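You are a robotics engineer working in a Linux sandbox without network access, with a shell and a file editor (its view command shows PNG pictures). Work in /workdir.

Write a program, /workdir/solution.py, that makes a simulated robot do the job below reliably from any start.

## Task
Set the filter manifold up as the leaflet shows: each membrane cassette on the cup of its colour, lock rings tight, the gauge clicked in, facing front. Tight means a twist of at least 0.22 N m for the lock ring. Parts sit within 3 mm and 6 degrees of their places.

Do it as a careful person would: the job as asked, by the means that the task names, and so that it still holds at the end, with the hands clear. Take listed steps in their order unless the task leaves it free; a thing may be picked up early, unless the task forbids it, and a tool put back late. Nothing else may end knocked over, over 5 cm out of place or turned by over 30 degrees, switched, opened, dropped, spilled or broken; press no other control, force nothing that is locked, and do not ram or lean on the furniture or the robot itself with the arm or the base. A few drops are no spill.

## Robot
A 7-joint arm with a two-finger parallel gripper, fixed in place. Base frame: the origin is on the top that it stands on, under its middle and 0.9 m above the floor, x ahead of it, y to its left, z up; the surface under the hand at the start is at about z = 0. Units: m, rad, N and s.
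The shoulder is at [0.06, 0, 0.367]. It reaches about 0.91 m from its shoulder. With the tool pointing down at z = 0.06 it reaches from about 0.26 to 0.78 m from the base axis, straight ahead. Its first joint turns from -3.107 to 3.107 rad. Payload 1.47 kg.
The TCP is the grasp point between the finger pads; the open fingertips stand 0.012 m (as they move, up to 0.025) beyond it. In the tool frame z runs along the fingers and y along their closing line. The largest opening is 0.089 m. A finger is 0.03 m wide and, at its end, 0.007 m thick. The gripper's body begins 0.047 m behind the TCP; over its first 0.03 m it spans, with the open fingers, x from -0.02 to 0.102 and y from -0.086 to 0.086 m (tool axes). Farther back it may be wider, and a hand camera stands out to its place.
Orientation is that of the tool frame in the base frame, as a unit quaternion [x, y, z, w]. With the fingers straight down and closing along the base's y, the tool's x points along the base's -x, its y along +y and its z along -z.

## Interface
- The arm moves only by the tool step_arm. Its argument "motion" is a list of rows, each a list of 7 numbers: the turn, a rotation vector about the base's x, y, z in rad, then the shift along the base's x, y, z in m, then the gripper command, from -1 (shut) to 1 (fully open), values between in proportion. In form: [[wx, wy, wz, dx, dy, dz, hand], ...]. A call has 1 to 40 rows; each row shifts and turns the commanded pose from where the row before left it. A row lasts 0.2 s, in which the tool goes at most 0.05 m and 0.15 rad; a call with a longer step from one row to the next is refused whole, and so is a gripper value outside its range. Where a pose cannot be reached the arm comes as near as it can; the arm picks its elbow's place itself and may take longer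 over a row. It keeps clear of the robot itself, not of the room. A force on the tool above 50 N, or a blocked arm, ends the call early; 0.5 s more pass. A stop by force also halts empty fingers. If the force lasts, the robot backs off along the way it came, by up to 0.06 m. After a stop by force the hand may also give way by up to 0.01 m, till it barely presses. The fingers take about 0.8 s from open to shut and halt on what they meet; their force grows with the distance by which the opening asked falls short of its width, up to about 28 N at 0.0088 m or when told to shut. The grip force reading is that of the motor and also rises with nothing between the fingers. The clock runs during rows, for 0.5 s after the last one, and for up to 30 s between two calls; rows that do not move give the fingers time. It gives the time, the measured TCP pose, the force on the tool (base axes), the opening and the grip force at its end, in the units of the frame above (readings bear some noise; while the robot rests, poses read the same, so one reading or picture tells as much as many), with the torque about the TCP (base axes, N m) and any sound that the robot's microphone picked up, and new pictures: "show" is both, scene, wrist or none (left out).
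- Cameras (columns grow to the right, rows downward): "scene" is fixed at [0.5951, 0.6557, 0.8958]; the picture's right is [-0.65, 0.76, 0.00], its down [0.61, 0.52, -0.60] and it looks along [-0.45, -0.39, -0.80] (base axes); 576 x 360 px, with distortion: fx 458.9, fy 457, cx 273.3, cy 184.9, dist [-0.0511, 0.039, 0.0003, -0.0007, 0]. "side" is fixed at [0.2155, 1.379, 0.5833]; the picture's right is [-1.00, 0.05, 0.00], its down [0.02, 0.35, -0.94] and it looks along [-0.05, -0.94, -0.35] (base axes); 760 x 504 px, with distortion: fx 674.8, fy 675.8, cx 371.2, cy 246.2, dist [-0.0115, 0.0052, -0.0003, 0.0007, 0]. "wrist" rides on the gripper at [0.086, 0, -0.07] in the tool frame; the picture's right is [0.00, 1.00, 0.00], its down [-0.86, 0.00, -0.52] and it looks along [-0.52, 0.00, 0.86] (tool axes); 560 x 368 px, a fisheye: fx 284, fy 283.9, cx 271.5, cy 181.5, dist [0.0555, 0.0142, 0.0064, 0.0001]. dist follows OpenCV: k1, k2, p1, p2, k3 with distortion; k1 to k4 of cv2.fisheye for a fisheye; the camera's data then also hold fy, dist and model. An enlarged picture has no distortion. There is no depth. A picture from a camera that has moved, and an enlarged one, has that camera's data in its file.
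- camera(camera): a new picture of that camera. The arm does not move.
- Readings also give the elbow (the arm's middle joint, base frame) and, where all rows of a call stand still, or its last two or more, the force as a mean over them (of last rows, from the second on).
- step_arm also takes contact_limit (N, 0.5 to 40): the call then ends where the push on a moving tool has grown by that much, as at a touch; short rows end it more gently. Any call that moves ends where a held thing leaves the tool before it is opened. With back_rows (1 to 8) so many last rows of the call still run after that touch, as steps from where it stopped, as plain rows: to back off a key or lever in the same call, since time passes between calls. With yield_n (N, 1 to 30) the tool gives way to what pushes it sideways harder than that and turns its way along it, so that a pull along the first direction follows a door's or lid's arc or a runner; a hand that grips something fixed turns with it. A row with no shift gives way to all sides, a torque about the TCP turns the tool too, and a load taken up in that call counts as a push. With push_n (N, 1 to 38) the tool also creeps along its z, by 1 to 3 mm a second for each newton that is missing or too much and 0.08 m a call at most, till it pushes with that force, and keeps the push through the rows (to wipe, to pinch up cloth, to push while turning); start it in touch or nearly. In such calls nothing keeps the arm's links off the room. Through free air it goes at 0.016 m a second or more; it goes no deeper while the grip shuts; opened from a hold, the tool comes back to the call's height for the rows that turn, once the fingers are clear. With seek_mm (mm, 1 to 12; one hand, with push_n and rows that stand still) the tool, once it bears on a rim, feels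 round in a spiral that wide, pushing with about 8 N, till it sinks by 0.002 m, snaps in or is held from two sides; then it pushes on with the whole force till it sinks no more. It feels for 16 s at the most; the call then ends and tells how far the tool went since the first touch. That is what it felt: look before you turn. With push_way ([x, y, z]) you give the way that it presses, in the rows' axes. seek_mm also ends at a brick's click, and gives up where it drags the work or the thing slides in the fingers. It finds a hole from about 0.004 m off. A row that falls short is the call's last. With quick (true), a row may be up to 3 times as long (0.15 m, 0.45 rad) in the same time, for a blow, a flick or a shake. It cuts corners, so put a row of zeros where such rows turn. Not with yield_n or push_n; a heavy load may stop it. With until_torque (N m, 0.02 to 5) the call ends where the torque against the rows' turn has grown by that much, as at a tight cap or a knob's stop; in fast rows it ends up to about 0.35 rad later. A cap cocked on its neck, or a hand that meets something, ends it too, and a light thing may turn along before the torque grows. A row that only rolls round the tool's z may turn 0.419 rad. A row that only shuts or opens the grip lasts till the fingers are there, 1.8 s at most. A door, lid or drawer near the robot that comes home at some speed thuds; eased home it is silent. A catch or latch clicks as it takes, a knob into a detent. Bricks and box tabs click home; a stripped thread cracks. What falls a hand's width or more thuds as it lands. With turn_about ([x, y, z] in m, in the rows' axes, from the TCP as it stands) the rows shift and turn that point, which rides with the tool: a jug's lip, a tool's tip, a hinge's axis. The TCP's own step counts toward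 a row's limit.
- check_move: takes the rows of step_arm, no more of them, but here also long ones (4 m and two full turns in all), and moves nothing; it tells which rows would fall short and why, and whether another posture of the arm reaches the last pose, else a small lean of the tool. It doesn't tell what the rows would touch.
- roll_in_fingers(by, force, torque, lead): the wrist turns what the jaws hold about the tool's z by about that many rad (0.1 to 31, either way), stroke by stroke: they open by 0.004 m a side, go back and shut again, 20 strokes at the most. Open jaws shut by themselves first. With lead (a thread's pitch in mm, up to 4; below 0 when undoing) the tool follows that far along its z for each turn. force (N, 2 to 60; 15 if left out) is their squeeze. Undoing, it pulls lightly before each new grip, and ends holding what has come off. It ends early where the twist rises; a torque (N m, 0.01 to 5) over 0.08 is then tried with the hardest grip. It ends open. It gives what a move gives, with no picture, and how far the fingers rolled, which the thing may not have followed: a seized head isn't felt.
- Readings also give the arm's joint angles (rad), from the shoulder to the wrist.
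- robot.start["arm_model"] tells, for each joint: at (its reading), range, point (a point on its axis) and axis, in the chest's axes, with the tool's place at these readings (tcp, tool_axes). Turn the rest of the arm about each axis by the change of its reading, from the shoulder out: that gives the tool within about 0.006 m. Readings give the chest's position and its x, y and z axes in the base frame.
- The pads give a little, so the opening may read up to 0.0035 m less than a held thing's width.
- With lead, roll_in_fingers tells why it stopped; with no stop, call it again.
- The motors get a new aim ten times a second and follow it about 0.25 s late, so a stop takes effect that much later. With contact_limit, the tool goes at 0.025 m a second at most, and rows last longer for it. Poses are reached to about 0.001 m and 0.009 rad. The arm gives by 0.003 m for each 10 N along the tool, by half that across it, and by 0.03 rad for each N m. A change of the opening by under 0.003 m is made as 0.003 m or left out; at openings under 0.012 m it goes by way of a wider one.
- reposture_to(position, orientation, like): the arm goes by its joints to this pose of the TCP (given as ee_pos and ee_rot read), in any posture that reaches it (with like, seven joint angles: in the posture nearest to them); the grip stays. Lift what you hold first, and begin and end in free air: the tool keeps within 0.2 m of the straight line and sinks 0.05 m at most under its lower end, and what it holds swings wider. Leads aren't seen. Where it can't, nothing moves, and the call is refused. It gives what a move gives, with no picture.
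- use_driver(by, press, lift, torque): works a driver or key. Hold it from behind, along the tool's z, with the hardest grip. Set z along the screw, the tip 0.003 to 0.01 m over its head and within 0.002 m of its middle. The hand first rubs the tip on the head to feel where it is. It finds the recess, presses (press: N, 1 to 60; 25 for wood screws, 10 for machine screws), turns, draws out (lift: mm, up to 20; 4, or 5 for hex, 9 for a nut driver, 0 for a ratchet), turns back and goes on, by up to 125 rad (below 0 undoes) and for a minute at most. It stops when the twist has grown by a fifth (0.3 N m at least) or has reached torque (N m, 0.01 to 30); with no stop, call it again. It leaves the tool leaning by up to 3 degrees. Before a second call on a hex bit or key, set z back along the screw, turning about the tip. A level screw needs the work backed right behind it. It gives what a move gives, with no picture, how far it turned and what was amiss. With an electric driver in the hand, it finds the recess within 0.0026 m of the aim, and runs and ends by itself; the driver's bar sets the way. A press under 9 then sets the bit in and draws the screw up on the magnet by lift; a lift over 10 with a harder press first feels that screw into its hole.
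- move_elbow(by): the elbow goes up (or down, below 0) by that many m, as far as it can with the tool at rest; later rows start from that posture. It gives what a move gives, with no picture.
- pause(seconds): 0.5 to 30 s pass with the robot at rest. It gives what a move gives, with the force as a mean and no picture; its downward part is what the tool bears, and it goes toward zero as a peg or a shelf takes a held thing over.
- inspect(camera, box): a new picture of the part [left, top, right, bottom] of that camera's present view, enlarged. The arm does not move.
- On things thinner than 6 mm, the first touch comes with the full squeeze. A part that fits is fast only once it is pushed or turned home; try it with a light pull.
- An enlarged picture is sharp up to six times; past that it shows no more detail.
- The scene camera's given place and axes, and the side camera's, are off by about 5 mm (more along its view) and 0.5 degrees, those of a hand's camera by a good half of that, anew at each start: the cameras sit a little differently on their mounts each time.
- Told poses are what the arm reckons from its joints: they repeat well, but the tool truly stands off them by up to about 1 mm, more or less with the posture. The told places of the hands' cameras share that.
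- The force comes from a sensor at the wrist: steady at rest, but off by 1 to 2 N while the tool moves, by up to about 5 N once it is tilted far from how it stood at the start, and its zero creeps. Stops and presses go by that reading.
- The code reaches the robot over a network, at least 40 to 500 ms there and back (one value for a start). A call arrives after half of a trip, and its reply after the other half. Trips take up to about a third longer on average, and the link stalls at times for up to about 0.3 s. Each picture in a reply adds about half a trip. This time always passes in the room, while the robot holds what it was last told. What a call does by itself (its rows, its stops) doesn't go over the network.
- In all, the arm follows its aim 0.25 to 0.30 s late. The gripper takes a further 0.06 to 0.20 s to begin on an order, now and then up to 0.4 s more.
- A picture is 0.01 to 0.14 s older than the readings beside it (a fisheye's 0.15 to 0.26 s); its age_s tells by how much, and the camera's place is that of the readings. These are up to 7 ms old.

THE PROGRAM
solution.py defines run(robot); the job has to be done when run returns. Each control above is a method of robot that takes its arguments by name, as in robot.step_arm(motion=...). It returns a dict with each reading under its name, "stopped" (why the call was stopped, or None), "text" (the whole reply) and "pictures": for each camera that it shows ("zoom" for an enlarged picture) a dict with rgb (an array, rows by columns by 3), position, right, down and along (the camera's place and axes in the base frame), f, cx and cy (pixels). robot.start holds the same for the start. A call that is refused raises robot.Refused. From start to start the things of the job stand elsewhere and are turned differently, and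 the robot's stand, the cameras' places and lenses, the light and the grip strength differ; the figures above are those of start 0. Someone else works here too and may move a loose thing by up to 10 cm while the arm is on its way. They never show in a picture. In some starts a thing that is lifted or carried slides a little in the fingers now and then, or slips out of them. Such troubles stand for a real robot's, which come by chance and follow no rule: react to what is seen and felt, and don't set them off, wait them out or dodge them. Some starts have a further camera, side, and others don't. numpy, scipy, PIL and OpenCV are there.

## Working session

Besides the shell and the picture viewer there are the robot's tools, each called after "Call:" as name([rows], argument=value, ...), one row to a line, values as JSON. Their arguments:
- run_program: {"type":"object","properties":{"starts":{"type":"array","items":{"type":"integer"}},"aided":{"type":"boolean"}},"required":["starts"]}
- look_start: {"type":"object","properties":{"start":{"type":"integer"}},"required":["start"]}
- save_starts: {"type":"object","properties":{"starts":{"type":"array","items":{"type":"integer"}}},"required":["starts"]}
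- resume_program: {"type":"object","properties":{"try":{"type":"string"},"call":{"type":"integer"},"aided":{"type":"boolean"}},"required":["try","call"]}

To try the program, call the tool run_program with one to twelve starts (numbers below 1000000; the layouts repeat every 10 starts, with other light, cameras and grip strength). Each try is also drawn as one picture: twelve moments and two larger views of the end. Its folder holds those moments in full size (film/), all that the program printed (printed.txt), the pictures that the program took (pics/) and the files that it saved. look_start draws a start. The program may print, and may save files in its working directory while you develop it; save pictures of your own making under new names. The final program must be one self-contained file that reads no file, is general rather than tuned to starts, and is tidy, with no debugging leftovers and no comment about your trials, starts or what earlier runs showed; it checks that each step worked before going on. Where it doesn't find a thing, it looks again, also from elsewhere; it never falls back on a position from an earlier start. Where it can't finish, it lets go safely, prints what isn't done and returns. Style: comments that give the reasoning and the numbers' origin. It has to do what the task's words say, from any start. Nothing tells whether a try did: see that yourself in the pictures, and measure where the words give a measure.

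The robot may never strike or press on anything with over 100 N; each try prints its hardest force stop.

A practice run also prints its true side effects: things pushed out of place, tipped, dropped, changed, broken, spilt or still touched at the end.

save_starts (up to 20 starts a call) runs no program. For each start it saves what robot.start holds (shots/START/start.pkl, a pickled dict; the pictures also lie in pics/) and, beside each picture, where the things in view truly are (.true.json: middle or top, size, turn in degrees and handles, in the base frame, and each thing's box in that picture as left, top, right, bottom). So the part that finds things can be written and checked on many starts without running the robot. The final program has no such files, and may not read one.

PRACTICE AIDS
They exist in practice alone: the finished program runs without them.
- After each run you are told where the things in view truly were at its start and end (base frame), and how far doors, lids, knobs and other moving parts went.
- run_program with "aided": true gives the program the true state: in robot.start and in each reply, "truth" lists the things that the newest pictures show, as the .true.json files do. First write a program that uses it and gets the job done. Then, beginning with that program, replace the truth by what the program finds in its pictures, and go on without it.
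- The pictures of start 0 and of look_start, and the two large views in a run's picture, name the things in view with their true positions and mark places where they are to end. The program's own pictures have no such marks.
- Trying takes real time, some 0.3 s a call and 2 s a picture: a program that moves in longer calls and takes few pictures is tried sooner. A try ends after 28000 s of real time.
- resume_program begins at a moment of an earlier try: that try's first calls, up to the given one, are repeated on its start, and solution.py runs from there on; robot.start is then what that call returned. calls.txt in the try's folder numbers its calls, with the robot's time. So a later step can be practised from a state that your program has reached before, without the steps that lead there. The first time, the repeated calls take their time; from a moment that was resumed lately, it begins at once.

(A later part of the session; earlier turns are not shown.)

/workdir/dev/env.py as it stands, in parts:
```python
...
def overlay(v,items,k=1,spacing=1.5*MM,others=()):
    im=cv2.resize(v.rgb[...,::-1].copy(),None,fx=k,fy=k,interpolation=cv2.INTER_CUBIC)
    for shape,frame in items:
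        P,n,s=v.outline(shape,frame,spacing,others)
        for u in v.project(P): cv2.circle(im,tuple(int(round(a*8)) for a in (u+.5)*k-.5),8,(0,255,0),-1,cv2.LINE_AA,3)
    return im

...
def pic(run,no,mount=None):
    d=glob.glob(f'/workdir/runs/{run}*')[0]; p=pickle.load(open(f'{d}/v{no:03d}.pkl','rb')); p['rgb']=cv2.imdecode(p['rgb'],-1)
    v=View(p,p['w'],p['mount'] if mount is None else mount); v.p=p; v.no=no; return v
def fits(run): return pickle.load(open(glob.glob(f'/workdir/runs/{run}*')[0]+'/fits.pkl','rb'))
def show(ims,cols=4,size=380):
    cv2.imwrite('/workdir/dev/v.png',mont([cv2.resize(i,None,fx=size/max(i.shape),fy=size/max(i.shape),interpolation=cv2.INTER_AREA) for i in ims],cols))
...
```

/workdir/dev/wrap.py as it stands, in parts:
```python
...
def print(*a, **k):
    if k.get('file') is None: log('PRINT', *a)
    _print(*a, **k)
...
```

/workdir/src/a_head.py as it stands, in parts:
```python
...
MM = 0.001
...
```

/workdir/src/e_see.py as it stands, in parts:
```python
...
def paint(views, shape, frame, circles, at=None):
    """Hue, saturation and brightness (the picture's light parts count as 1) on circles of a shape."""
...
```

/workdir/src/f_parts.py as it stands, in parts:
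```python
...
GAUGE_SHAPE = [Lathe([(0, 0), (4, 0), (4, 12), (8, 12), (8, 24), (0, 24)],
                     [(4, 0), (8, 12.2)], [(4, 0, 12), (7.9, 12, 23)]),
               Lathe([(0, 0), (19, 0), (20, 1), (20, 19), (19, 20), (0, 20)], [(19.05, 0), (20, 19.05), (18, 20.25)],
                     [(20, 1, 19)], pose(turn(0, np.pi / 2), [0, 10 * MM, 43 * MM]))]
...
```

Call:
run_program(starts=[40,41,42,43,44,45,46,57,48,49], aided=true)

```text
start 40: the program ran to its end; ended at 1324 s after 718 calls; force stops 0; side effects: none; picture: runs/037_start40/film.png
truly, at the start (base frame, m): filter manifold middle [0.26, 0.082, 0.038], turned -92.0 degrees; filter support middle [0.133, -0.146, 0.023], turned -107.0 degrees; blue membrane cassette middle [0.113, 0.269, 0.006], turned -69.0 degrees; filter funnel middle [0.233, 0.321, 0.038], turned -81.0 degrees; filter support middle [0.115, -0.203, 0.023], turned -107.0 degrees; yellow membrane cassette middle [0.088, 0.449, 0.006], turned -60.0 degrees; filter funnel middle [0.295, 0.318, 0.038], turned -108.0 degrees; filter support middle [0.098, -0.26, 0.023], turned -107.0 degrees; red membrane cassette middle [0.163, 0.292, 0.006], turned -80.0 degrees; filter funnel middle [0.164, 0.486, 0.038], turned -94.0 degrees; lock ring middle [0.227, -0.141, 0.016], turned -69.0 degrees; lock ring middle [0.326, -0.179, 0.016], turned -124.0 degrees; lock ring middle [0.233, -0.27, 0.016], turned -58.0 degrees; vacuum gauge middle [0.08, -0.318, 0.04], turned -107.0 degrees; ball pot middle [0.207, 0.632, 0.018], turned -82.0 degrees
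truly, at the end (base frame, m): filter manifold middle [0.259, 0.082, 0.038], turned -92.0 degrees; blue membrane cassette middle [0.261, 0.161, 0.084], turned -171.0 degrees; filter funnel middle [0.256, -0.019, 0.121], turned -156.0 degrees; yellow membrane cassette middle [0.259, 0.071, 0.084], turned -116.0 degrees; filter funnel middle [0.259, 0.071, 0.121], turned -152.0 degrees; red membrane cassette middle [0.256, -0.019, 0.084], turned -132.0 degrees; filter funnel middle [0.261, 0.162, 0.121], turned -154.0 degrees; lock ring middle [0.257, -0.018, 0.084], turned -75.0 degrees; lock ring middle [0.259, 0.072, 0.084], turned -145.0 degrees; lock ring middle [0.262, 0.162, 0.084], turned 43.0 degrees; vacuum gauge middle [0.255, -0.07, 0.074], turned -92.0 degrees; stem holder middle [0.107, -0.232, 0.01], turned -107.0 degrees; filter manifold leaflet middle [0.506, 0.166, 0.133], turned -108.0 degrees
The manifold is set up.

start 41: the program ran to its end; ended at 1317 s after 742 calls; force stops 0; side effects: none; picture: runs/037_start41/film.png
truly, at the start (base frame, m): filter manifold middle [0.291, 0.098, 0.038], turned -115.0 degrees; filter support middle [0.081, -0.153, 0.023], turned -60.0 degrees; blue membrane cassette middle [0.125, 0.249, 0.006], turned -86.0 degrees; filter funnel middle [0.317, 0.324, 0.038], turned -77.0 degrees; filter support middle [0.112, -0.205, 0.023], turned -60.0 degrees; yellow membrane cassette middle [0.164, 0.363, 0.006], turned -94.0 degrees; filter funnel middle [0.243, 0.39, 0.038], turned -67.0 degrees; filter support middle [0.142, -0.256, 0.023], turned -60.0 degrees; red membrane cassette middle [0.079, 0.284, 0.006], turned -56.0 degrees; filter funnel middle [0.359, 0.493, 0.038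], turned -115.0 degrees; lock ring middle [0.266, -0.159, 0.016], turned -102.0 degrees; lock ring middle [0.348, -0.21, 0.016], turned -67.0 degrees; lock ring middle [0.261, -0.322, 0.016], turned -107.0 degrees; vacuum gauge middle [0.173, -0.308, 0.04], turned -60.0 degrees
truly, at the end (base frame, m): filter manifold middle [0.291, 0.098, 0.038], turned -115.0 degrees; blue membrane cassette middle [0.325, 0.171, 0.084], turned -116.0 degrees; filter funnel middle [0.25, 0.007, 0.121], turned -129.0 degrees; yellow membrane cassette middle [0.287, 0.089, 0.084], turned -157.0 degrees; filter funnel middle [0.287, 0.09, 0.121], turned -166.0 degrees; filter support middle [0.324, 0.171, 0.066], turned 141.0 degrees; red membrane cassette middle [0.25, 0.008, 0.084], turned -148.0 degrees; filter funnel middle [0.325, 0.171, 0.121], turned -92.0 degrees; lock ring middle [0.25, 0.007, 0.084], turned -148.0 degrees; lock ring middle [0.287, 0.089, 0.084], turned -49.0 degrees; lock ring middle [0.325, 0.171, 0.084], turned -137.0 degrees; vacuum gauge middle [0.228, -0.04, 0.074], turned -115.0 degrees; stem holder middle [0.127, -0.231, 0.01], turned -60.0 degrees; filter manifold leaflet middle [0.565, 0.055, 0.133], turned -102.0 degrees
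gauge (port): the part can't be brought to its seat as it is held
The manifold is set up.

start 42: the program ran to its end; ended at 1664 s after 882 calls; force stops 0; side effects: none; picture: runs/037_start42/film.png
truly, at the start (base frame, m): filter manifold middle [0.472, -0.157, 0.038], turned -24.0 degrees; filter support middle [0.566, -0.394, 0.023], turned -26.0 degrees; blue membrane cassette middle [0.318, 0.112, 0.006], turned -36.0 degrees; filter funnel middle [0.355, 0.039, 0.038], turned -72.0 degrees; filter support middle [0.62, -0.42, 0.023], turned -26.0 degrees; yellow membrane cassette middle [0.201, 0.027, 0.006], turned -34.0 degrees; filter funnel middle [0.302, 0.186, 0.038], turned -53.0 degrees; filter support middle [0.673, -0.447, 0.023], turned -26.0 degrees; red membrane cassette middle [0.2, -0.067, 0.006], turned -8.0 degrees; filter funnel middle [0.195, 0.191, 0.038], turned -49.0 degrees; lock ring middle [0.728, -0.179, 0.016], turned -57.0 degrees; lock ring middle [0.691, -0.264, 0.016], turned -57.0 degrees; lock ring middle [0.837, -0.268, 0.016], turned -56.0 degrees; vacuum gauge middle [0.727, -0.473, 0.04], turned -26.0 degrees; filter manifold leaflet middle [0.63, 0.102, 0.133], turned -38.0 degrees
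truly, at the end (base frame, m): filter manifold middle [0.472, -0.157, 0.038], turned -24.0 degrees; filter support middle [0.564, -0.198, 0.066], turned 6.0 degrees; blue membrane cassette middle [0.398, -0.126, 0.084], turned 106.0 degrees; filter funnel middle [0.481, -0.162, 0.121], turned -100.0 degrees; filter support middle [0.481, -0.162, 0.066], turned -48.0 degrees; yellow membrane cassette middle [0.481, -0.162, 0.084], turned 22.0 degrees; filter funnel middle [0.398, -0.126, 0.121], turned -92.0 degrees; filter support middle [0.398, -0.125, 0.066], turned 145.0 degrees; red membrane cassette middle [0.564, -0.198, 0.084], turned -123.0 degrees; filter funnel middle [0.564, -0.198, 0.121], turned -151.0 degrees; lock ring middle [0.481, -0.161, 0.084], turned -163.0 degrees; lock ring middle [0.563, -0.198, 0.084], turned -133.0 degrees; lock ring middle [0.399, -0.125, 0.084], turned -159.0 degrees; vacuum gauge middle [0.611, -0.219, 0.074], turned -24.0 degrees; stem holder middle [0.647, -0.434, 0.01], turned -26.0 degrees; filter manifold leaflet middle [0.63, 0.102, 0.133], turned -38.0 degrees
cassette (blue): the part can't be brought to its seat as it is held
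lock ring (blue): the fingers met something on the way to the part
lock ring (blue): the fingers met something on the way to the part
lock ring (blue): the fingers met something on the way to the part
The manifold is set up.

start 43: the program ran to its end; ended at 1184 s after 698 calls; force stops 0; side effects: none; picture: runs/037_start43/film.png
truly, at the start (base frame, m): filter manifold middle [0.309, 0.091, 0.038], turned -85.0 degrees; filter support middle [0.175, -0.184, 0.023], turned -106.0 degrees; blue membrane cassette middle [0.148, 0.362, 0.006], turned -110.0 degrees; filter funnel middle [0.273, 0.3, 0.038], turned -94.0 degrees; filter support middle [0.158, -0.241, 0.023], turned -106.0 degrees; yellow membrane cassette middle [0.051, 0.405, 0.006], turned -100.0 degrees; filter funnel middle [0.373, 0.315, 0.038], turned -105.0 degrees; filter support middle [0.141, -0.299, 0.023], turned -106.0 degrees; red membrane cassette middle [0.171, 0.256, 0.006], turned -65.0 degrees; filter funnel middle [0.267, 0.452, 0.038], turned -69.0 degrees; lock ring middle [0.333, -0.139, 0.016], turned -94.0 degrees; lock ring middle [0.294, -0.222, 0.016], turned -102.0 degrees; lock ring middle [0.267, -0.332, 0.016], turned -61.0 degrees; vacuum gauge middle [0.124, -0.356, 0.04], turned -106.0 degrees; filter manifold leaflet middle [0.541, 0.046, 0.133], turned -76.0 degrees
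truly, at the end (base frame, m): filter manifold middle [0.309, 0.091, 0.038], turned -85.0 degrees; filter support middle [0.317, -0.008, 0.066], turned -103.0 degrees; blue membrane cassette middle [0.302, 0.172, 0.084], turned -124.0 degrees; filter funnel middle [0.318, -0.008, 0.121], turned -104.0 degrees; filter support middle [0.309, 0.081, 0.066], turned -13.0 degrees; yellow membrane cassette middle [0.309, 0.081, 0.084], turned 123.0 degrees; filter funnel middle [0.309, 0.081, 0.121], turned -156.0 degrees; filter support middle [0.302, 0.172, 0.066], turned -12.0 degrees; red membrane cassette middle [0.317, -0.008, 0.084], turned -83.0 degrees; filter funnel middle [0.302, 0.171, 0.121], turned -150.0 degrees; lock ring middle [0.317, -0.008, 0.084], turned -111.0 degrees; lock ring middle [0.309, 0.081, 0.084], turned -39.0 degrees; lock ring middle [0.302, 0.171, 0.084], turned -76.0 degrees; vacuum gauge middle [0.321, -0.06, 0.074], turned -85.0 degrees; filter manifold leaflet middle [0.541, 0.046, 0.133], turned -76.0 degrees; stem holder middle [0.149, -0.27, 0.01], turned -107.0 degrees
lock ring (red): the seat is not seen where it was
The manifold is set up.

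start 44: the program ran to its end; ended at 1220 s after 665 calls; force stops 0; side effects: none; picture: runs/037_start44/film.png
truly, at the start (base frame, m): filter manifold middle [0.286, 0.244, 0.038], turned -88.0 degrees; filter support middle [0.189, 0.069, 0.023], turned -94.0 degrees; blue membrane cassette middle [0.279, 0.538, 0.006], turned -94.0 degrees; filter funnel middle [0.131, 0.42, 0.038], turned -98.0 degrees; filter support middle [0.184, 0.009, 0.023], turned -94.0 degrees; yellow membrane cassette middle [0.081, 0.58, 0.006], turned -91.0 degrees; filter funnel middle [0.298, 0.456, 0.038], turned -70.0 degrees; filter support middle [0.18, -0.051, 0.023], turned -94.0 degrees; red membrane cassette middle [0.119, 0.489, 0.006], turned -97.0 degrees; filter funnel middle [0.388, 0.608, 0.038], turned -115.0 degrees; lock ring middle [0.3, 0.018, 0.016], turned -91.0 degrees; lock ring middle [0.305, -0.051, 0.016], turned -92.0 degrees; lock ring middle [0.39, -0.093, 0.016], turned -78.0 degrees; vacuum gauge middle [0.176, -0.111, 0.04], turned -94.0 degrees; filter manifold leaflet middle [0.502, 0.203, 0.133], turned -99.0 degrees
truly, at the end (base frame, m): filter manifold middle [0.286, 0.244, 0.038], turned -88.0 degrees; filter support middle [0.283, 0.324, 0.066], turned 26.0 degrees; blue membrane cassette middle [0.283, 0.324, 0.085], turned -77.0 degrees; filter funnel middle [0.131, 0.42, 0.038], turned -98.0 degrees; filter support middle [0.29, 0.144, 0.066], turned -64.0 degrees; yellow membrane cassette middle [0.184, 0.52, 0.006], turned -107.0 degrees; filter funnel middle [0.298, 0.456, 0.038], turned -70.0 degrees; filter support middle [0.287, 0.234, 0.066], turned 176.0 degrees; red membrane cassette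 middle [0.119, 0.489, 0.006], turned -97.0 degrees; filter funnel middle [0.388, 0.608, 0.038], turned -115.0 degrees; lock ring middle [0.3, 0.018, 0.016], turned -91.0 degrees; lock ring middle [0.305, -0.051, 0.016], turned -92.0 degrees; lock ring middle [0.39, -0.093, 0.016], turned -78.0 degrees; vacuum gauge middle [0.176, -0.111, 0.04], turned -94.0 degrees; filter manifold leaflet middle [0.502, 0.203, 0.133], turned -99.0 degrees; stem holder middle [0.182, -0.021, 0.01], turned -94.0 degrees
cassette (yellow): the part slipped out of the fingers
cassette (yellow): the part has not been found
cassette (yellow): the part has not been found
or('practice limit')
                                                                                                                 ^^^^^^^^^^^^^^^^^^^^^^^^^^^^^^^^^^^^
RuntimeError: practice limit

start 45: the program ran to its end; ended at 1392 s after 785 calls; force stops 0; side effects: none; picture: runs/037_start45/film.png
truly, at the start (base frame, m): filter manifold middle [0.313, 0.261, 0.038], turned -87.0 degrees; filter support middle [0.2, 0.154, 0.023], turned -93.0 degrees; blue membrane cassette middle [0.078, 0.515, 0.006], turned -56.0 degrees; filter funnel middle [0.267, 0.519, 0.038], turned -119.0 degrees; filter support middle [0.198, 0.094, 0.023], turned -93.0 degrees; yellow membrane cassette middle [0.122, 0.612, 0.006], turned -114.0 degrees; filter funnel middle [0.236, 0.589, 0.038], turned -51.0 degrees; filter support middle [0.195, 0.034, 0.023], turned -93.0 degrees; red membrane cassette middle [0.14, 0.44, 0.006], turned -88.0 degrees; filter funnel middle [0.297, 0.674, 0.038], turned -66.0 degrees; lock ring middle [0.359, 0.027, 0.016], turned -84.0 degrees; lock ring middle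 [0.312, -0.052, 0.016], turned -109.0 degrees; lock ring middle [0.184, -0.177, 0.016], turned -94.0 degrees; vacuum gauge middle [0.192, -0.026, 0.04], turned -93.0 degrees; filter manifold leaflet middle [0.551, 0.237, 0.133], turned -93.0 degrees
truly, at the end (base frame, m): filter manifold middle [0.313, 0.26, 0.038], turned -87.0 degrees; filter support middle [0.309, 0.34, 0.066], turned -121.0 degrees; blue membrane cassette middle [0.309, 0.34, 0.084], turned -75.0 degrees; filter funnel middle [0.318, 0.16, 0.121], turned -158.0 degrees; filter support middle [0.313, 0.251, 0.066], turned -105.0 degrees; yellow membrane cassette middle [0.313, 0.25, 0.084], turned -108.0 degrees; filter funnel middle [0.313, 0.25, 0.121], turned -81.0 degrees; filter support middle [0.319, 0.16, 0.066], turned -119.0 degrees; red membrane cassette middle [0.318, 0.16, 0.084], turned 177.0 degrees; filter funnel middle [0.309, 0.34, 0.121], turned 11.0 degrees; lock ring middle [0.309, 0.34, 0.084], turned -72.0 degrees; lock ring middle [0.313, 0.25, 0.084], turned -169.0 degrees; lock ring middle [0.318, 0.16, 0.084], turned -3.0 degrees; vacuum gauge middle [0.321, 0.109, 0.074], turned 93.0 degrees; stem holder middle [0.196, 0.064, 0.01], turned -93.0 degrees; filter manifold leaflet middle [0.551, 0.237, 0.133], turned -93.0 degrees
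gauge (port): the part could not be reached
The manifold is set up.

start 46: the program ran to its end; ended at 1273 s after 818 calls; force stops 0; side effects: none; picture: runs/037_start46/film.png
truly, at the start (base frame, m): filter manifold middle [0.232, 0.087, 0.038], turned -97.0 degrees; filter support middle [0.108, -0.162, 0.023], turned -114.0 degrees; blue membrane cassette middle [0.196, 0.379, 0.006], turned -78.0 degrees; filter funnel middle [0.243, 0.307, 0.038], turned -98.0 degrees; filter support middle [0.084, -0.217, 0.023], turned -114.0 degrees; yellow membrane cassette middle [0.256, 0.434, 0.006], turned -104.0 degrees; filter funnel middle [0.361, 0.415, 0.038], turned -92.0 degrees; filter support middle [0.06, -0.272, 0.023], turned -114.0 degrees; red membrane cassette middle [0.097, 0.258, 0.006], turned -119.0 degrees; filter funnel middle [0.226, 0.501, 0.038], turned -79.0 degrees; lock ring middle [0.376, -0.169, 0.016], turned -65.0 degrees; lock ring middle [0.214, -0.18, 0.016], turned -74.0 degrees; lock ring middle [0.223, -0.315, 0.016], turned -99.0 degrees; vacuum gauge middle [0.036, -0.327, 0.04], turned -114.0 degrees; filter manifold leaflet middle [0.482, 0.125, 0.133], turned -76.0 degrees
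truly, at the end (base frame, m): filter manifold middle [0.232, 0.087, 0.038], turned -97.0 degrees; filter support middle [0.22, -0.012, 0.066], turned -1.0 degrees; blue membrane cassette middle [0.242, 0.167, 0.084], turned -94.0 degrees; filter funnel middle [0.22, -0.012, 0.121], turned 120.0 degrees; filter support middle [0.231, 0.077, 0.066], turned -1.0 degrees; yellow membrane cassette middle [0.231, 0.078, 0.084], turned -177.0 degrees; filter funnel middle [0.231, 0.077, 0.121], turned -98.0 degrees; filter support middle [0.242, 0.167, 0.066], turned 74.0 degrees; red membrane cassette middle [0.22, -0.012, 0.084], turned 67.0 degrees; filter funnel middle [0.242, 0.167, 0.121], turned -129.0 degrees; lock ring middle [0.242, 0.167, 0.084], turned -62.0 degrees; lock ring middle [0.22, -0.012, 0.09], turned -37.0 degrees; lock ring middle [0.231, 0.078, 0.084], turned -148.0 degrees; vacuum gauge middle [0.036, -0.327, 0.04], turned -114.0 degrees; stem holder middle [0.072, -0.244, 0.01], turned -114.0 degrees; filter manifold leaflet middle [0.482, 0.125, 0.133], turned -76.0 degrees
lock ring (red): the hand found no way down onto the seat
lock ring (red): the hand found no way down onto the seat
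lock ring (red): the hand found no way down onto the seat
lock ring (red): the hand found no way down onto the seat
lock ring (red): the hand found no way down onto the seat
lock ring (red): the hand found no way down onto the seat
lock ring (red): the hand found no way down onto the seat
lock ring (red): the hand found no way down onto the seat
lock ring (red): the hand found no way down onto the seat
lock ring (red): the hand found no way down onto the seat
lock ring (red): the hand found no way down onto the seat
Stopped: too many troubles in a row.  Not done: lock ring (red), gauge (port).

start 57: the program ran to its end; ended at 1730 s after 1199 calls; force stops 0; side effects: none; picture: runs/037_start57/film.png
truly, at the start (base frame, m): filter manifold middle [0.312, -0.05, 0.038], turned -87.0 degrees; filter support middle [0.123, -0.185, 0.023], turned -88.0 degrees; blue membrane cassette middle [0.121, 0.26, 0.006], turned -122.0 degrees; filter funnel middle [0.292, 0.157, 0.038], turned -104.0 degrees; filter support middle [0.126, -0.245, 0.023], turned -88.0 degrees; yellow membrane cassette middle [0.115, 0.352, 0.006], turned -114.0 degrees; filter funnel middle [0.241, 0.289, 0.038], turned -73.0 degrees; filter support middle [0.128, -0.305, 0.023], turned -88.0 degrees; red membrane cassette middle [0.207, 0.152, 0.006], turned -63.0 degrees; filter funnel middle [0.35, 0.302, 0.038], turned -54.0 degrees; lock ring middle [0.207, -0.198, 0.016], turned -88.0 degrees; lock ring middle [0.315, -0.332, 0.016], turned -122.0 degrees; lock ring middle [0.372, -0.451, 0.016], turned -84.0 degrees; vacuum gauge middle [0.131, -0.365, 0.04], turned -88.0 degrees; filter manifold leaflet middle [0.481, -0.061, 0.133], turned -90.0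 degrees
truly, at the end (base frame, m): filter manifold middle [0.311, -0.05, 0.038], turned -88.0 degrees; filter support middle [0.315, -0.15, 0.066], turned -69.0 degrees; blue membrane cassette middle [0.308, 0.03, 0.084], turned 158.0 degrees; filter funnel middle [0.315, -0.15, 0.121], turned 137.0 degrees; filter support middle [0.312, -0.06, 0.066], turned -24.0 degrees; yellow membrane cassette middle [0.312, -0.06, 0.084], turned -136.0 degrees; filter funnel middle [0.312, -0.06, 0.121], turned -114.0 degrees; filter support middle [0.308, 0.03, 0.066], turned 51.0 degrees; red membrane cassette middle [0.315, -0.15, 0.084], turned -135.0 degrees; filter funnel middle [0.307, 0.03, 0.121], turned -99.0 degrees; lock ring middle [0.316, -0.15, 0.084], turned -73.0 degrees; lock ring middle [0.312, -0.06, 0.084], turned -71.0 degrees; lock ring middle [0.308, 0.03, 0.084], turned -29.0 degrees; vacuum gauge middle [0.12, -0.206, 0.035], turned 83.0 degrees; stem holder middle [0.127, -0.274, 0.01], turned -88.0 degrees; filter manifold leaflet middle [0.481, -0.061, 0.133], turned -90.0 degrees
gauge (port): the part can't be brought to its seat as it is held
gauge (port): no place was found to put the part down
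gauge (port): no place was found to put the part down
gauge (port): no place was found to put the part down
gauge (port): no place was found to put the part down
gauge (port): no place was found to put the part down
gauge (port): no place was found to put the part down
gauge (port): no place was found to put the part down
gauge (port): no place was found to put the part down
gauge (port): no place was found to put the part down
gauge (port): no place was found to put the part down
Stopped: too many troubles in a row.  Not done: gauge (port).

start 48: the program ran to its end; ended at 1522 s after 890 calls; force stops 0; side effects: none; picture: runs/037_start48/film.png
truly, at the start (base frame, m): filter manifold middle [0.224, -0.21, 0.038], turned -109.0 degrees; filter support middle [0.148, -0.435, 0.023], turned -75.0 degrees; blue membrane cassette middle [0.173, 0.053, 0.006], turned -54.0 degrees; filter funnel middle [0.369, 0.007, 0.038], turned -103.0 degrees; filter support middle [0.164, -0.493, 0.023], turned -75.0 degrees; yellow membrane cassette middle [0.31, 0.105, 0.006], turned -52.0 degrees; filter funnel middle [0.236, 0.089, 0.038], turned -91.0 degrees; filter support middle [0.18, -0.55, 0.023], turned -75.0 degrees; red membrane cassette middle [0.292, 0.028, 0.006], turned -90.0 degrees; filter funnel middle [0.384, 0.166, 0.038], turned -105.0 degrees; lock ring middle [0.383, -0.433, 0.016], turned -79.0 degrees; lock ring middle [0.298, -0.509, 0.016], turned -113.0 degrees; lock ring middle [0.369, -0.654, 0.016], turned -101.0 degrees; vacuum gauge middle [0.196, -0.608, 0.04], turned -75.0 degrees
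truly, at the end (base frame, m): filter manifold middle [0.224, -0.209, 0.038], turned -109.0 degrees; filter support middle [0.192, -0.304, 0.066], turned -48.0 degrees; blue membrane cassette middle [0.25, -0.134, 0.084], turned -63.0 degrees; filter funnel middle [0.222, -0.219, 0.121], turned -100.0 degrees; filter support middle [0.221, -0.219, 0.066], turned -48.0 degrees; yellow membrane cassette middle [0.222, -0.219, 0.084], turned -48.0 degrees; filter funnel middle [0.192, -0.304, 0.121], turned 160.0 degrees; filter support middle [0.25, -0.133, 0.066], turned 103.0 degrees; red membrane cassette middle [0.193, -0.304, 0.084], turned -175.0 degrees; filter funnel middle [0.251, -0.133, 0.121], turned 179.0 degrees; lock ring middle [0.221, -0.219, 0.084], turned 19.0 degrees; lock ring middle [0.25, -0.134, 0.084], turned 179.0 degrees; lock ring middle [0.192, -0.304, 0.084], turned 130.0 degrees; vacuum gauge middle [0.175, -0.353, 0.074], turned -108.0 degrees; stem holder middle [0.173, -0.521, 0.01], turned -75.0 degrees; filter manifold leaflet middle [0.569, -0.326, 0.133], turned -102.0 degrees
cassette (blue): the part can't be brought to its seat as it is held
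lock ring (blue): the part slipped out of the fingers
lock ring (yellow): the part slipped out of the fingers
The manifold is set up.

start 49: the program ran to its end; ended at 1431 s after 791 calls; force stops 0; side effects: none; picture: runs/037_start49/film.png
truly, at the start (base frame, m): filter manifold middle [0.216, 0.286, 0.038], turned -109.0 degrees; filter support middle [0.169, 0.018, 0.023], turned -87.0 degrees; blue membrane cassette middle [0.238, 0.593, 0.006], turned -102.0 degrees; filter funnel middle [0.388, 0.511, 0.038], turned -109.0 degrees; filter support middle [0.172, -0.042, 0.023], turned -87.0 degrees; yellow membrane cassette middle [0.089, 0.51, 0.006], turned -58.0 degrees; filter funnel middle [0.355, 0.608, 0.038], turned -115.0 degrees; filter support middle [0.176, -0.102, 0.023], turned -87.0 degrees; red membrane cassette middle [0.198, 0.533, 0.006], turned -104.0 degrees; filter funnel middle [0.303, 0.543, 0.038], turned -57.0 degrees; lock ring middle [0.344, 0.027, 0.016], turned -81.0 degrees; lock ring middle [0.422, 0.012, 0.016], turned -109.0 degrees; lock ring middle [0.274, -0.168, 0.016], turned -121.0 degrees; vacuum gauge middle [0.179, -0.162, 0.04], turned -87.0 degrees
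truly, at the end (base frame, m): filter manifold middle [0.216, 0.286, 0.038], turned -109.0 degrees; filter support middle [0.183, 0.191, 0.066], turned 179.0 degrees; blue membrane cassette middle [0.243, 0.361, 0.084], turned -72.0 degrees; filter funnel middle [0.213, 0.277, 0.121], turned -114.0 degrees; filter support middle [0.213, 0.277, 0.066], turned -136.0 degrees; yellow membrane cassette middle [0.213, 0.277, 0.084], turned -120.0 degrees; filter funnel middle [0.243, 0.361, 0.121], turned -121.0 degrees; filter support middle [0.243, 0.361, 0.066], turned -87.0 degrees; red membrane cassette middle [0.183, 0.191, 0.084], turned -122.0 degrees; filter funnel middle [0.183, 0.191, 0.121], turned 112.0 degrees; lock ring middle [0.213, 0.276, 0.084], turned -105.0 degrees; lock ring middle [0.243, 0.361, 0.084], turned -49.0 degrees; lock ring middle [0.183, 0.191, 0.084], turned -94.0 degrees; vacuum gauge middle [0.166, 0.142, 0.074], turned 71.0 degrees; stem holder middle [0.174, -0.072, 0.01], turned -87.0 degrees
support (red): the part can't be brought to its seat as it is held
The manifold is set up.
```

```bash
cd /workdir; awk '{print $2}' /tmp/mem.log | sort -n | tail -1; for d in runs/037_*; do echo $d $(tail -1 $d/log.txt); done; for s in 45 49; do echo "--- $s"; grep -n "confirm gauge\|candidates gauge" runs/037_start$s/log.txt | cut -c1-200; sed -n '/=== fit gauge/,$p' runs/037_start$s/log.txt | grep -v "fit g/\|TRUTH" | cut -c1-190 | head -70; done
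```

```text
1916
runs/037_start40 [718 1324s] cpu 216.884459929 real 2644.6312034130096
runs/037_start41 [742 1317s] cpu 206.030706735 real 2684.053978204727
runs/037_start42 [882 1664s] cpu 308.79015755 real 3166.0417098999023
runs/037_start43 [698 1184s] cpu 182.25609738 real 2443.2790021896362
runs/037_start44 [666 1220s] cpu 1332.730256124 real 3117.250665664673
runs/037_start45 [785 1392s] cpu 230.815160072 real 2615.0763096809387
runs/037_start46 [818 1273s] cpu 261.399558929 real 2412.2925758361816
runs/037_start48 [890 1522s] cpu 327.799059414 real 2998.8816616535187
runs/037_start49 [791 1431s] cpu 196.110368972 real 2806.0599076747894
runs/037_start57 [1199 1730s] cpu 244.144678325 real 3739.815004825592
--- 45
27:[113 215s] candidates gauge spots 195 [[193.0, -26.0, 40.0, 0]] (1s)
32:[121 229s] confirm gauge yellow mid [192.4 -26.   39.1] tilt 0.0 gauge err [ 0.4 -0.  -0.9] truetilt 0 (3s)
[640 1154s] === fit gauge port
[640 1154s] transfer gauge lean 30 width 20 cost 1.1 seat (4s)
[644 1166s] travel True dev 0.07 (0s)
[646 1167s]    fit measure_part/locate [110] q 0.57 at [192.1 -26.    8.1] tilt 0.1 gauge err [ 0.2 -1.  -0.4] truetilt 0
[647 1167s] transfer gauge lean 15 width 20 cost 1.8 seat (4s)
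[649 1172s] REFUSED reposture_to it found no way there; nothing moved ([0.74, 0.23, 0.18, 2.76, 2.59, -0.67, -0.09], [0.99, -0.08, -0.4, 2.9, 2.65, -0.53, -0.48])
[651 1174s] travel True dev 0.45 (0s)
[653 1175s]    fit measure_part/locate [111] q 0.35 at [191.8 -29.4   8. ] tilt 0.2 gauge err [-0.1 -4.4 -0.5] truetilt 0
[653 1175s] transfer gauge lean 15 width 20 cost 1.7 seat (3s)
[655 1180s] REFUSED reposture_to it found no way there; nothing moved ([0.54, -0.06, 0.05, 2.89, 2.69, -0.52, -0.52], [0.96, -0.08, -0.4, 2.9, 2.65, -0.53, -0.49])
[657 1182s] travel True dev 0.44 (0s)
[659 1183s]    fit measure_part/locate [112] q 0.41 at [191.9 -30.    8. ] tilt 0.1 gauge err [-0.1 -5.  -0.5] truetilt 0
[660 1183s] transfer gauge lean 15 width 20 cost 1.4 seat (3s)
[665 1198s] travel True dev 0.07 (0s)
[667 1199s]    fit measure_part/locate [113] q 0.68 at [192.7 -25.    7.8] tilt 0.1 gauge err [ 0.6 -0.  -0.7] truetilt 0
[667 1199s] transfer gauge lean 15 width 20 cost 1.0 seat (3s)
[669 1205s] travel True dev 0.08 (0s)
[671 1206s]    fit measure_part/locate [114] q 0.67 at [192.6 -25.4   7.6] tilt 0.0 gauge err [ 0.6 -0.4 -0.9] truetilt 0
[672 1206s] transfer gauge lean 45 width 20 cost 1.5 seat (3s)
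[678 1222s] travel True dev 0.04 (0s)
[680 1224s]    fit measure_part/locate [115] q 0.63 at [192.5 -26.    8.1] tilt 0.0 gauge err [ 0.5 -1.  -0.4] truetilt 0
[681 1224s] transfer gauge lean 15 width 20 cost 2.2 seat (3s)
[685 1233s] REFUSED reposture_to it found no way there; nothing moved ([0.13, -0.45, -0.02, 2.3, 2.57, -0.85, 0.09], [1.03, -0.09, -0.44, 2.91, 2.63, -0.53, 2.68])
[686 1233s] REFUSED reposture_to it found no way there; nothing moved ([0.13, -0.45, -0.02, 2.3, 2.57, -0.85, 0.09], [1.03, -0.09, -0.44, 2.91, 2.63, -0.53, 2.68])
[687 1233s] REFUSED reposture_to it found no way there; nothing moved ([0.13, -0.45, -0.02, 2.3, 2.57, -0.85, 0.09], [1.03, -0.09, -0.44, 2.91, 2.63, -0.53, 2.68])
[687 1233s] travel False dev 2.58 (0s)
[687 1233s] transfer gauge lean 30 width 20 cost 1.2 seat (3s)
[689 1242s] travel True dev 0.01 (0s)
[691 1243s]    fit measure_part/locate [116] q 0.67 at [192.2 -26.3   7.9] tilt 0.3 gauge err [ 0.2 -1.2 -0.6] truetilt 0
[692 1243s] PRINT gauge (port): the part could not be reached
[692 1243s] === regain [193.4  -1.2 142.9]
[692 1243s] === fit gauge port
[692 1243s] transfer gauge lean 45 width 20 cost 1.9 seat (2s)
[697 1256s] travel True dev 0.07 (0s)
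[699 1257s]    fit measure_part/locate [117] q 0.74 at [192.3 -25.3   7.6] tilt 0.1 gauge err [ 0.3 -0.4 -0.9] truetilt 0
[700 1257s] transfer gauge lean 15 width 20 cost 1.2 seat (2s)
[704 1267s] travel True dev 0.11 (0s)
[706 1268s]    fit measure_part/locate [118] q 0.68 at [192.7 -25.2   7.6] tilt 0.3 gauge err [ 0.6 -0.2 -0.9] truetilt 0
[707 1268s] transfer gauge lean 0 width 20 cost 7.0 seat (2s)
[711 1277s] REFUSED reposture_to it found no way there; nothing moved ([-1.36, -0.32, 0.67, 2.63, -2.44, -0.61, -1.33], [-1.76, -0.67, 1.15, 3.07, -2.06, -0.71, -0.05])
[713 1277s] REFUSED reposture_to it found no way there; nothing moved ([-1.36, -0.32, 0.67, 2.63, -2.44, -0.61, -1.33], [-1.76, -0.67, 1.15, 3.07, -2.06, -0.71, -0.05])
[715 1277s] REFUSED reposture_to it found no way there; nothing moved ([-1.36, -0.32, 0.67, 2.63, -2.44, -0.61, -1.33], [-1.76, -0.67, 1.15, 3.07, -2.06, -0.71, -0.05])
[716 1277s] travel False dev 1.28 (0s)
[716 1277s] transfer gauge lean 0 width 20 cost 3.8 seat (2s)
[718 1281s] REFUSED reposture_to it found no way there; nothing moved ([-1.36, -0.32, 0.67, 2.63, -2.44, -0.61, -1.33], [-1.56, -0.61, 0.96, 3.01, -2.31, -0.69, 0.22])
[720 1281s] REFUSED reposture_to it found no way there; nothing moved ([-1.36, -0.32, 0.67, 2.63, -2.44, -0.61, -1.33], [-1.56, -0.61, 0.96, 3.01, -2.31, -0.69, 0.22])
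[722 1281s] REFUSED reposture_to it found no way there; nothing moved ([-1.36, -0.32, 0.67, 2.63, -2.44, -0.61, -1.33], [-1.56, -0.61, 0.96, 3.01, -2.31, -0.69, 0.22])
[723 1281s] travel False dev 1.56 (0s)
[723 1281s] transfer gauge NONE seat (3s)
[723 1281s] transfer gauge lean 30 width 40 cost 0.5 park [200.6 153.8   8. ] (6s)
[727 1299s] travel True dev 0.00 (0s)
[729 1300s]    fit measure_part/locate [119] q 0.41 at [193.1 -25.6   7.9] tilt 0.2 gauge err [ 1.  -0.5 -0.6] truetilt 0
[732 1305s] go_in short 0.3 F [1.1, 0.3, -0.5] miss [0.4 0.1] (0s)
[733 1307s] squeeze w 0.04 F [1.0, 0.3, -0.3] (0s)
[737 1312s]    locate_held [120] q 0.45 moved [-0.8  0.1 -0. ] tilt 0.1 gauge err [ 0.6 -0.3  0.5] truetilt 0 (1s)
[742 1320s] travel True dev 0.03 (1s)
[744 1322s]    locate_held [121] q 0.52 moved [-0.1 -0.2  0. ] tilt 0.0 gauge err [ 0.  -0.  -0.5] truetilt 0 (1s)
[747 1327s] go_in short 0.3 F [1.5, 0.2, -1.2] miss [-0.3  0.4] (0s)
[750 1332s] transfer gauge lean 0 width 20 cost 2.0 seat (4s)
[755 1347s] travel True dev 0.02 (1s)
[757 1348s]    fit measure_part/locate [122] q 0.68 at [200.2 153.7   8.1] tilt 0.1 gauge err [ 0.2 -0.3 -0.4] truetilt 0
[760 1353s] go_in short -0.2 F [0.0, -0.1, -0.6] miss [-0.3  0.2] (0s)
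[761 1355s] squeeze w 0.0201 F [0.0, -0.4, -0.6] (0s)
[765 1359s]    locate_held [123] q 0.64 moved [ 0.7 -0.6  0.2] tilt 0.3 gauge err [-0.3 -0.1  0.6] truetilt 0 (0s)
[769 1370s] travel True dev 0.04 (1s)
[771 1371s]    locate_held [124] q 0.59 moved [ 0.  -0.1  0.2] tilt 0.3 gauge err [-0.1 -0.5 -0.2] truetilt 0 (1s)
[772 1371s]    fit measure_seat/locate_seat [125] q 0.88 at [321.  108.6  -0.1] tilt 0.0 
[775 1378s]    step_arm stop: stopped in row 8: the force on the tool changed by as much a heard None F [0.0, -0.1, -0.7] z 0.0964
[775 1378s] go_in short 3.1 F [0.0, -0.1, -0.7] miss [0.4 0. ] (0s)
[776 1380s]    step_arm stop: stopped in row 3: the force on the tool changed by as much a heard None F [0.0, 0.3, -0.3] z 0.0964
--- 49
26:[110 216s] candidates gauge spots 196 [[179.0, -160.0, 40.0, 0], [148.0, -79.0, 40.0, 0]] (2s)
31:[116 226s] confirm gauge yellow mid [ 178.6 -161.9   39.3] tilt 0.1 gauge err [-0.4  0.1 -0.7] truetilt 0 (3s)
[748 1358s] === fit gauge port
[748 1358s] transfer gauge lean 15 width 20 cost 1.2 seat (3s)
[757 1381s] travel True dev 0.03 (1s)
[759 1382s]    fit measure_part/locate [113] q 0.63 at [ 178.7 -162.     7.7] tilt 0.1 gauge err [-0.3 -0.  -0.8] truetilt 0
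[762 1388s] go_in short -0.0 F [-0.2, -0.1, -0.2] miss [-0.4 -0.6] (0s)
[763 1389s] squeeze w 0.0199 F [-0.1, -0.1, 0.0] (0s)
[767 1394s]    locate_held [114] q 0.62 moved [0.1 0.  0.2] tilt 0.3 gauge err [-0.   0.7 -0.1] truetilt 0 (1s)
[775 1409s] travel True dev 0.17 (1s)
[777 1410s]    locate_held [115] q 0.44 moved [ 0.1  1.1 -2.8] tilt 0.2 gauge err [-0.6  1.1 -2.6] truetilt 0 (1s)
[778 1410s]    fit measure_seat/locate_seat [116] q 0.86 at [165.1 142.4  -0.1] tilt 0.0 
[781 1416s]    step_arm stop: stopped in row 7: the force on the tool changed by as much a heard None F [-0.1, 1.0, 0.3] z 0.1286
[781 1416s] go_in short 9.2 F [-0.1, 1.0, 0.3] miss [-0.4 -0.5] (0s)
[783 1421s]    step_arm stop: stopped in row 6: the force on the tool changed by as much a heard snap F [-0.4, 0.7, 0.5] z 0.1179
[783 1421s] press True sunk 1.5 F [-0.4, 0.7, 0.5] (0s)
[789 1427s]    fit look_on/locate_seated [117] q 0.63 at [165.5 143.2  41.1] tilt 0.7 gauge err [-0.6  0.8 -1.4] truetilt 0
[789 1427s] look_on port gauge sits True gauge grey mid [165.4 142.8  72.6] tilt 0.7 gauge err [-0.6  0.8 -1.4] truetilt 0 local [-0.9  0.  41.3] (0s)
[789 1427s] PRINT The manifold is set up.
[791 1431s] cpu 196.110368972 real 2806.0599076747894
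```

```bash
cd /workdir && cat > /tmp/t.py <<'E'
exec(open('/workdir/dev/env.py').read())
np.set_printoptions(precision=2,suppress=True)
ims=[]
for s in (45,49,40,41,42,48):
    run=f'037_start{s}'; F=[f for f in fits(run) if f['kind']=='gauge' and 'locate' in f['who'] and len(f['views'])==2][:2]
    F2=[f for f in fits(run) if f['kind']=='gauge' and 'locate_seated' in f['who']][-1:]
    f=max(F,key=lambda f:f['q']); V=[pic(run,n) for n in f['views']]
    T=[t for v in V for t in v.p['truth'] if 'gauge' in t['name']][0]
    print(s,[round(f['q'],2) for f in F],[round(np.degrees(np.arctan2(f['frame'][1,0],f['frame'][0,0]))) for f in F],T['yaw'])
    for v in V:
        for z in (20.1,-.1):
            p=paint([v],GAUGE_SHAPE,f['frame'],[(12,z)],GAUGE_SHAPE[1].frame); print('   ',v.no,z,len(p),np.percentile(p[:,2],[10,50,90]) if len(p) else '',v.light)
        if s in (45,49,40,41): ims.append(overlay(v,[(GAUGE_SHAPE,f['frame'])],spacing=4*MM))
    if s in (45,49,40,41): ims.append(pic(run,F2[0]['views'][0]).rgb[...,::-1])
show(ims,6,320)
E
python /tmp/t.py
```

```text
45 [np.float64(0.57), np.float64(0.72)] [88, -92] -93.0
    39 20.1 0  [ 91.  95. 103.]
    39 -0.1 37 [0.36 0.38 0.4 ] [ 91.  95. 103.]
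    40 20.1 0  [120. 124. 130.]
    40 -0.1 37 [0.23 0.4  0.54] [120. 124. 130.]
49 [np.float64(0.45), np.float64(0.67)] [92, -87] -87.0
    38 20.1 0  [129. 126. 126.]
    38 -0.1 37 [0.44 0.47 0.51] [129. 126. 126.]
    39 20.1 0  [133. 130. 130.]
    39 -0.1 37 [0.24 0.28 0.29] [133. 130. 130.]
40 [np.float64(0.51), np.float64(0.72)] [73, -107] -107.0
    38 20.1 0  [150. 146. 143.]
    38 -0.1 37 [0.42 0.44 0.47] [150. 146. 143.]
    39 20.1 0  [158. 155. 153.]
    39 -0.1 37 [0.2  0.24 0.25] [158. 155. 153.]
41 [np.float64(0.54), np.float64(0.79)] [121, -60] -60.0
    39 20.1 37 [0.88 0.9  0.96] [153.  150.3 153. ]
    39 -0.1 0  [153.  150.3 153. ]
    40 20.1 0  [140. 139. 142.]
    40 -0.1 37 [0.22 0.25 0.26] [140. 139. 142.]
42 [np.float64(0.54), np.float64(0.7)] [154, -26] -26.0
    38 20.1 0  [160. 159. 155.]
    38 -0.1 37 [0.25 0.29 0.33] [160. 159. 155.]
    39 20.1 37 [0.95 1.02 1.1 ] [165. 163. 159.]
    39 -0.1 0  [165. 163. 159.]
48 [np.float64(0.55), np.float64(0.81)] [106, -74] -75.0
    41 20.1 37 [1.03 1.1  1.14] [202. 195. 188.]
    41 -0.1 0  [202. 195. 188.]
    42 20.1 0  [185. 179. 174.]
    42 -0.1 37 [0.21 0.22 0.24] [185. 179. 174.]
```

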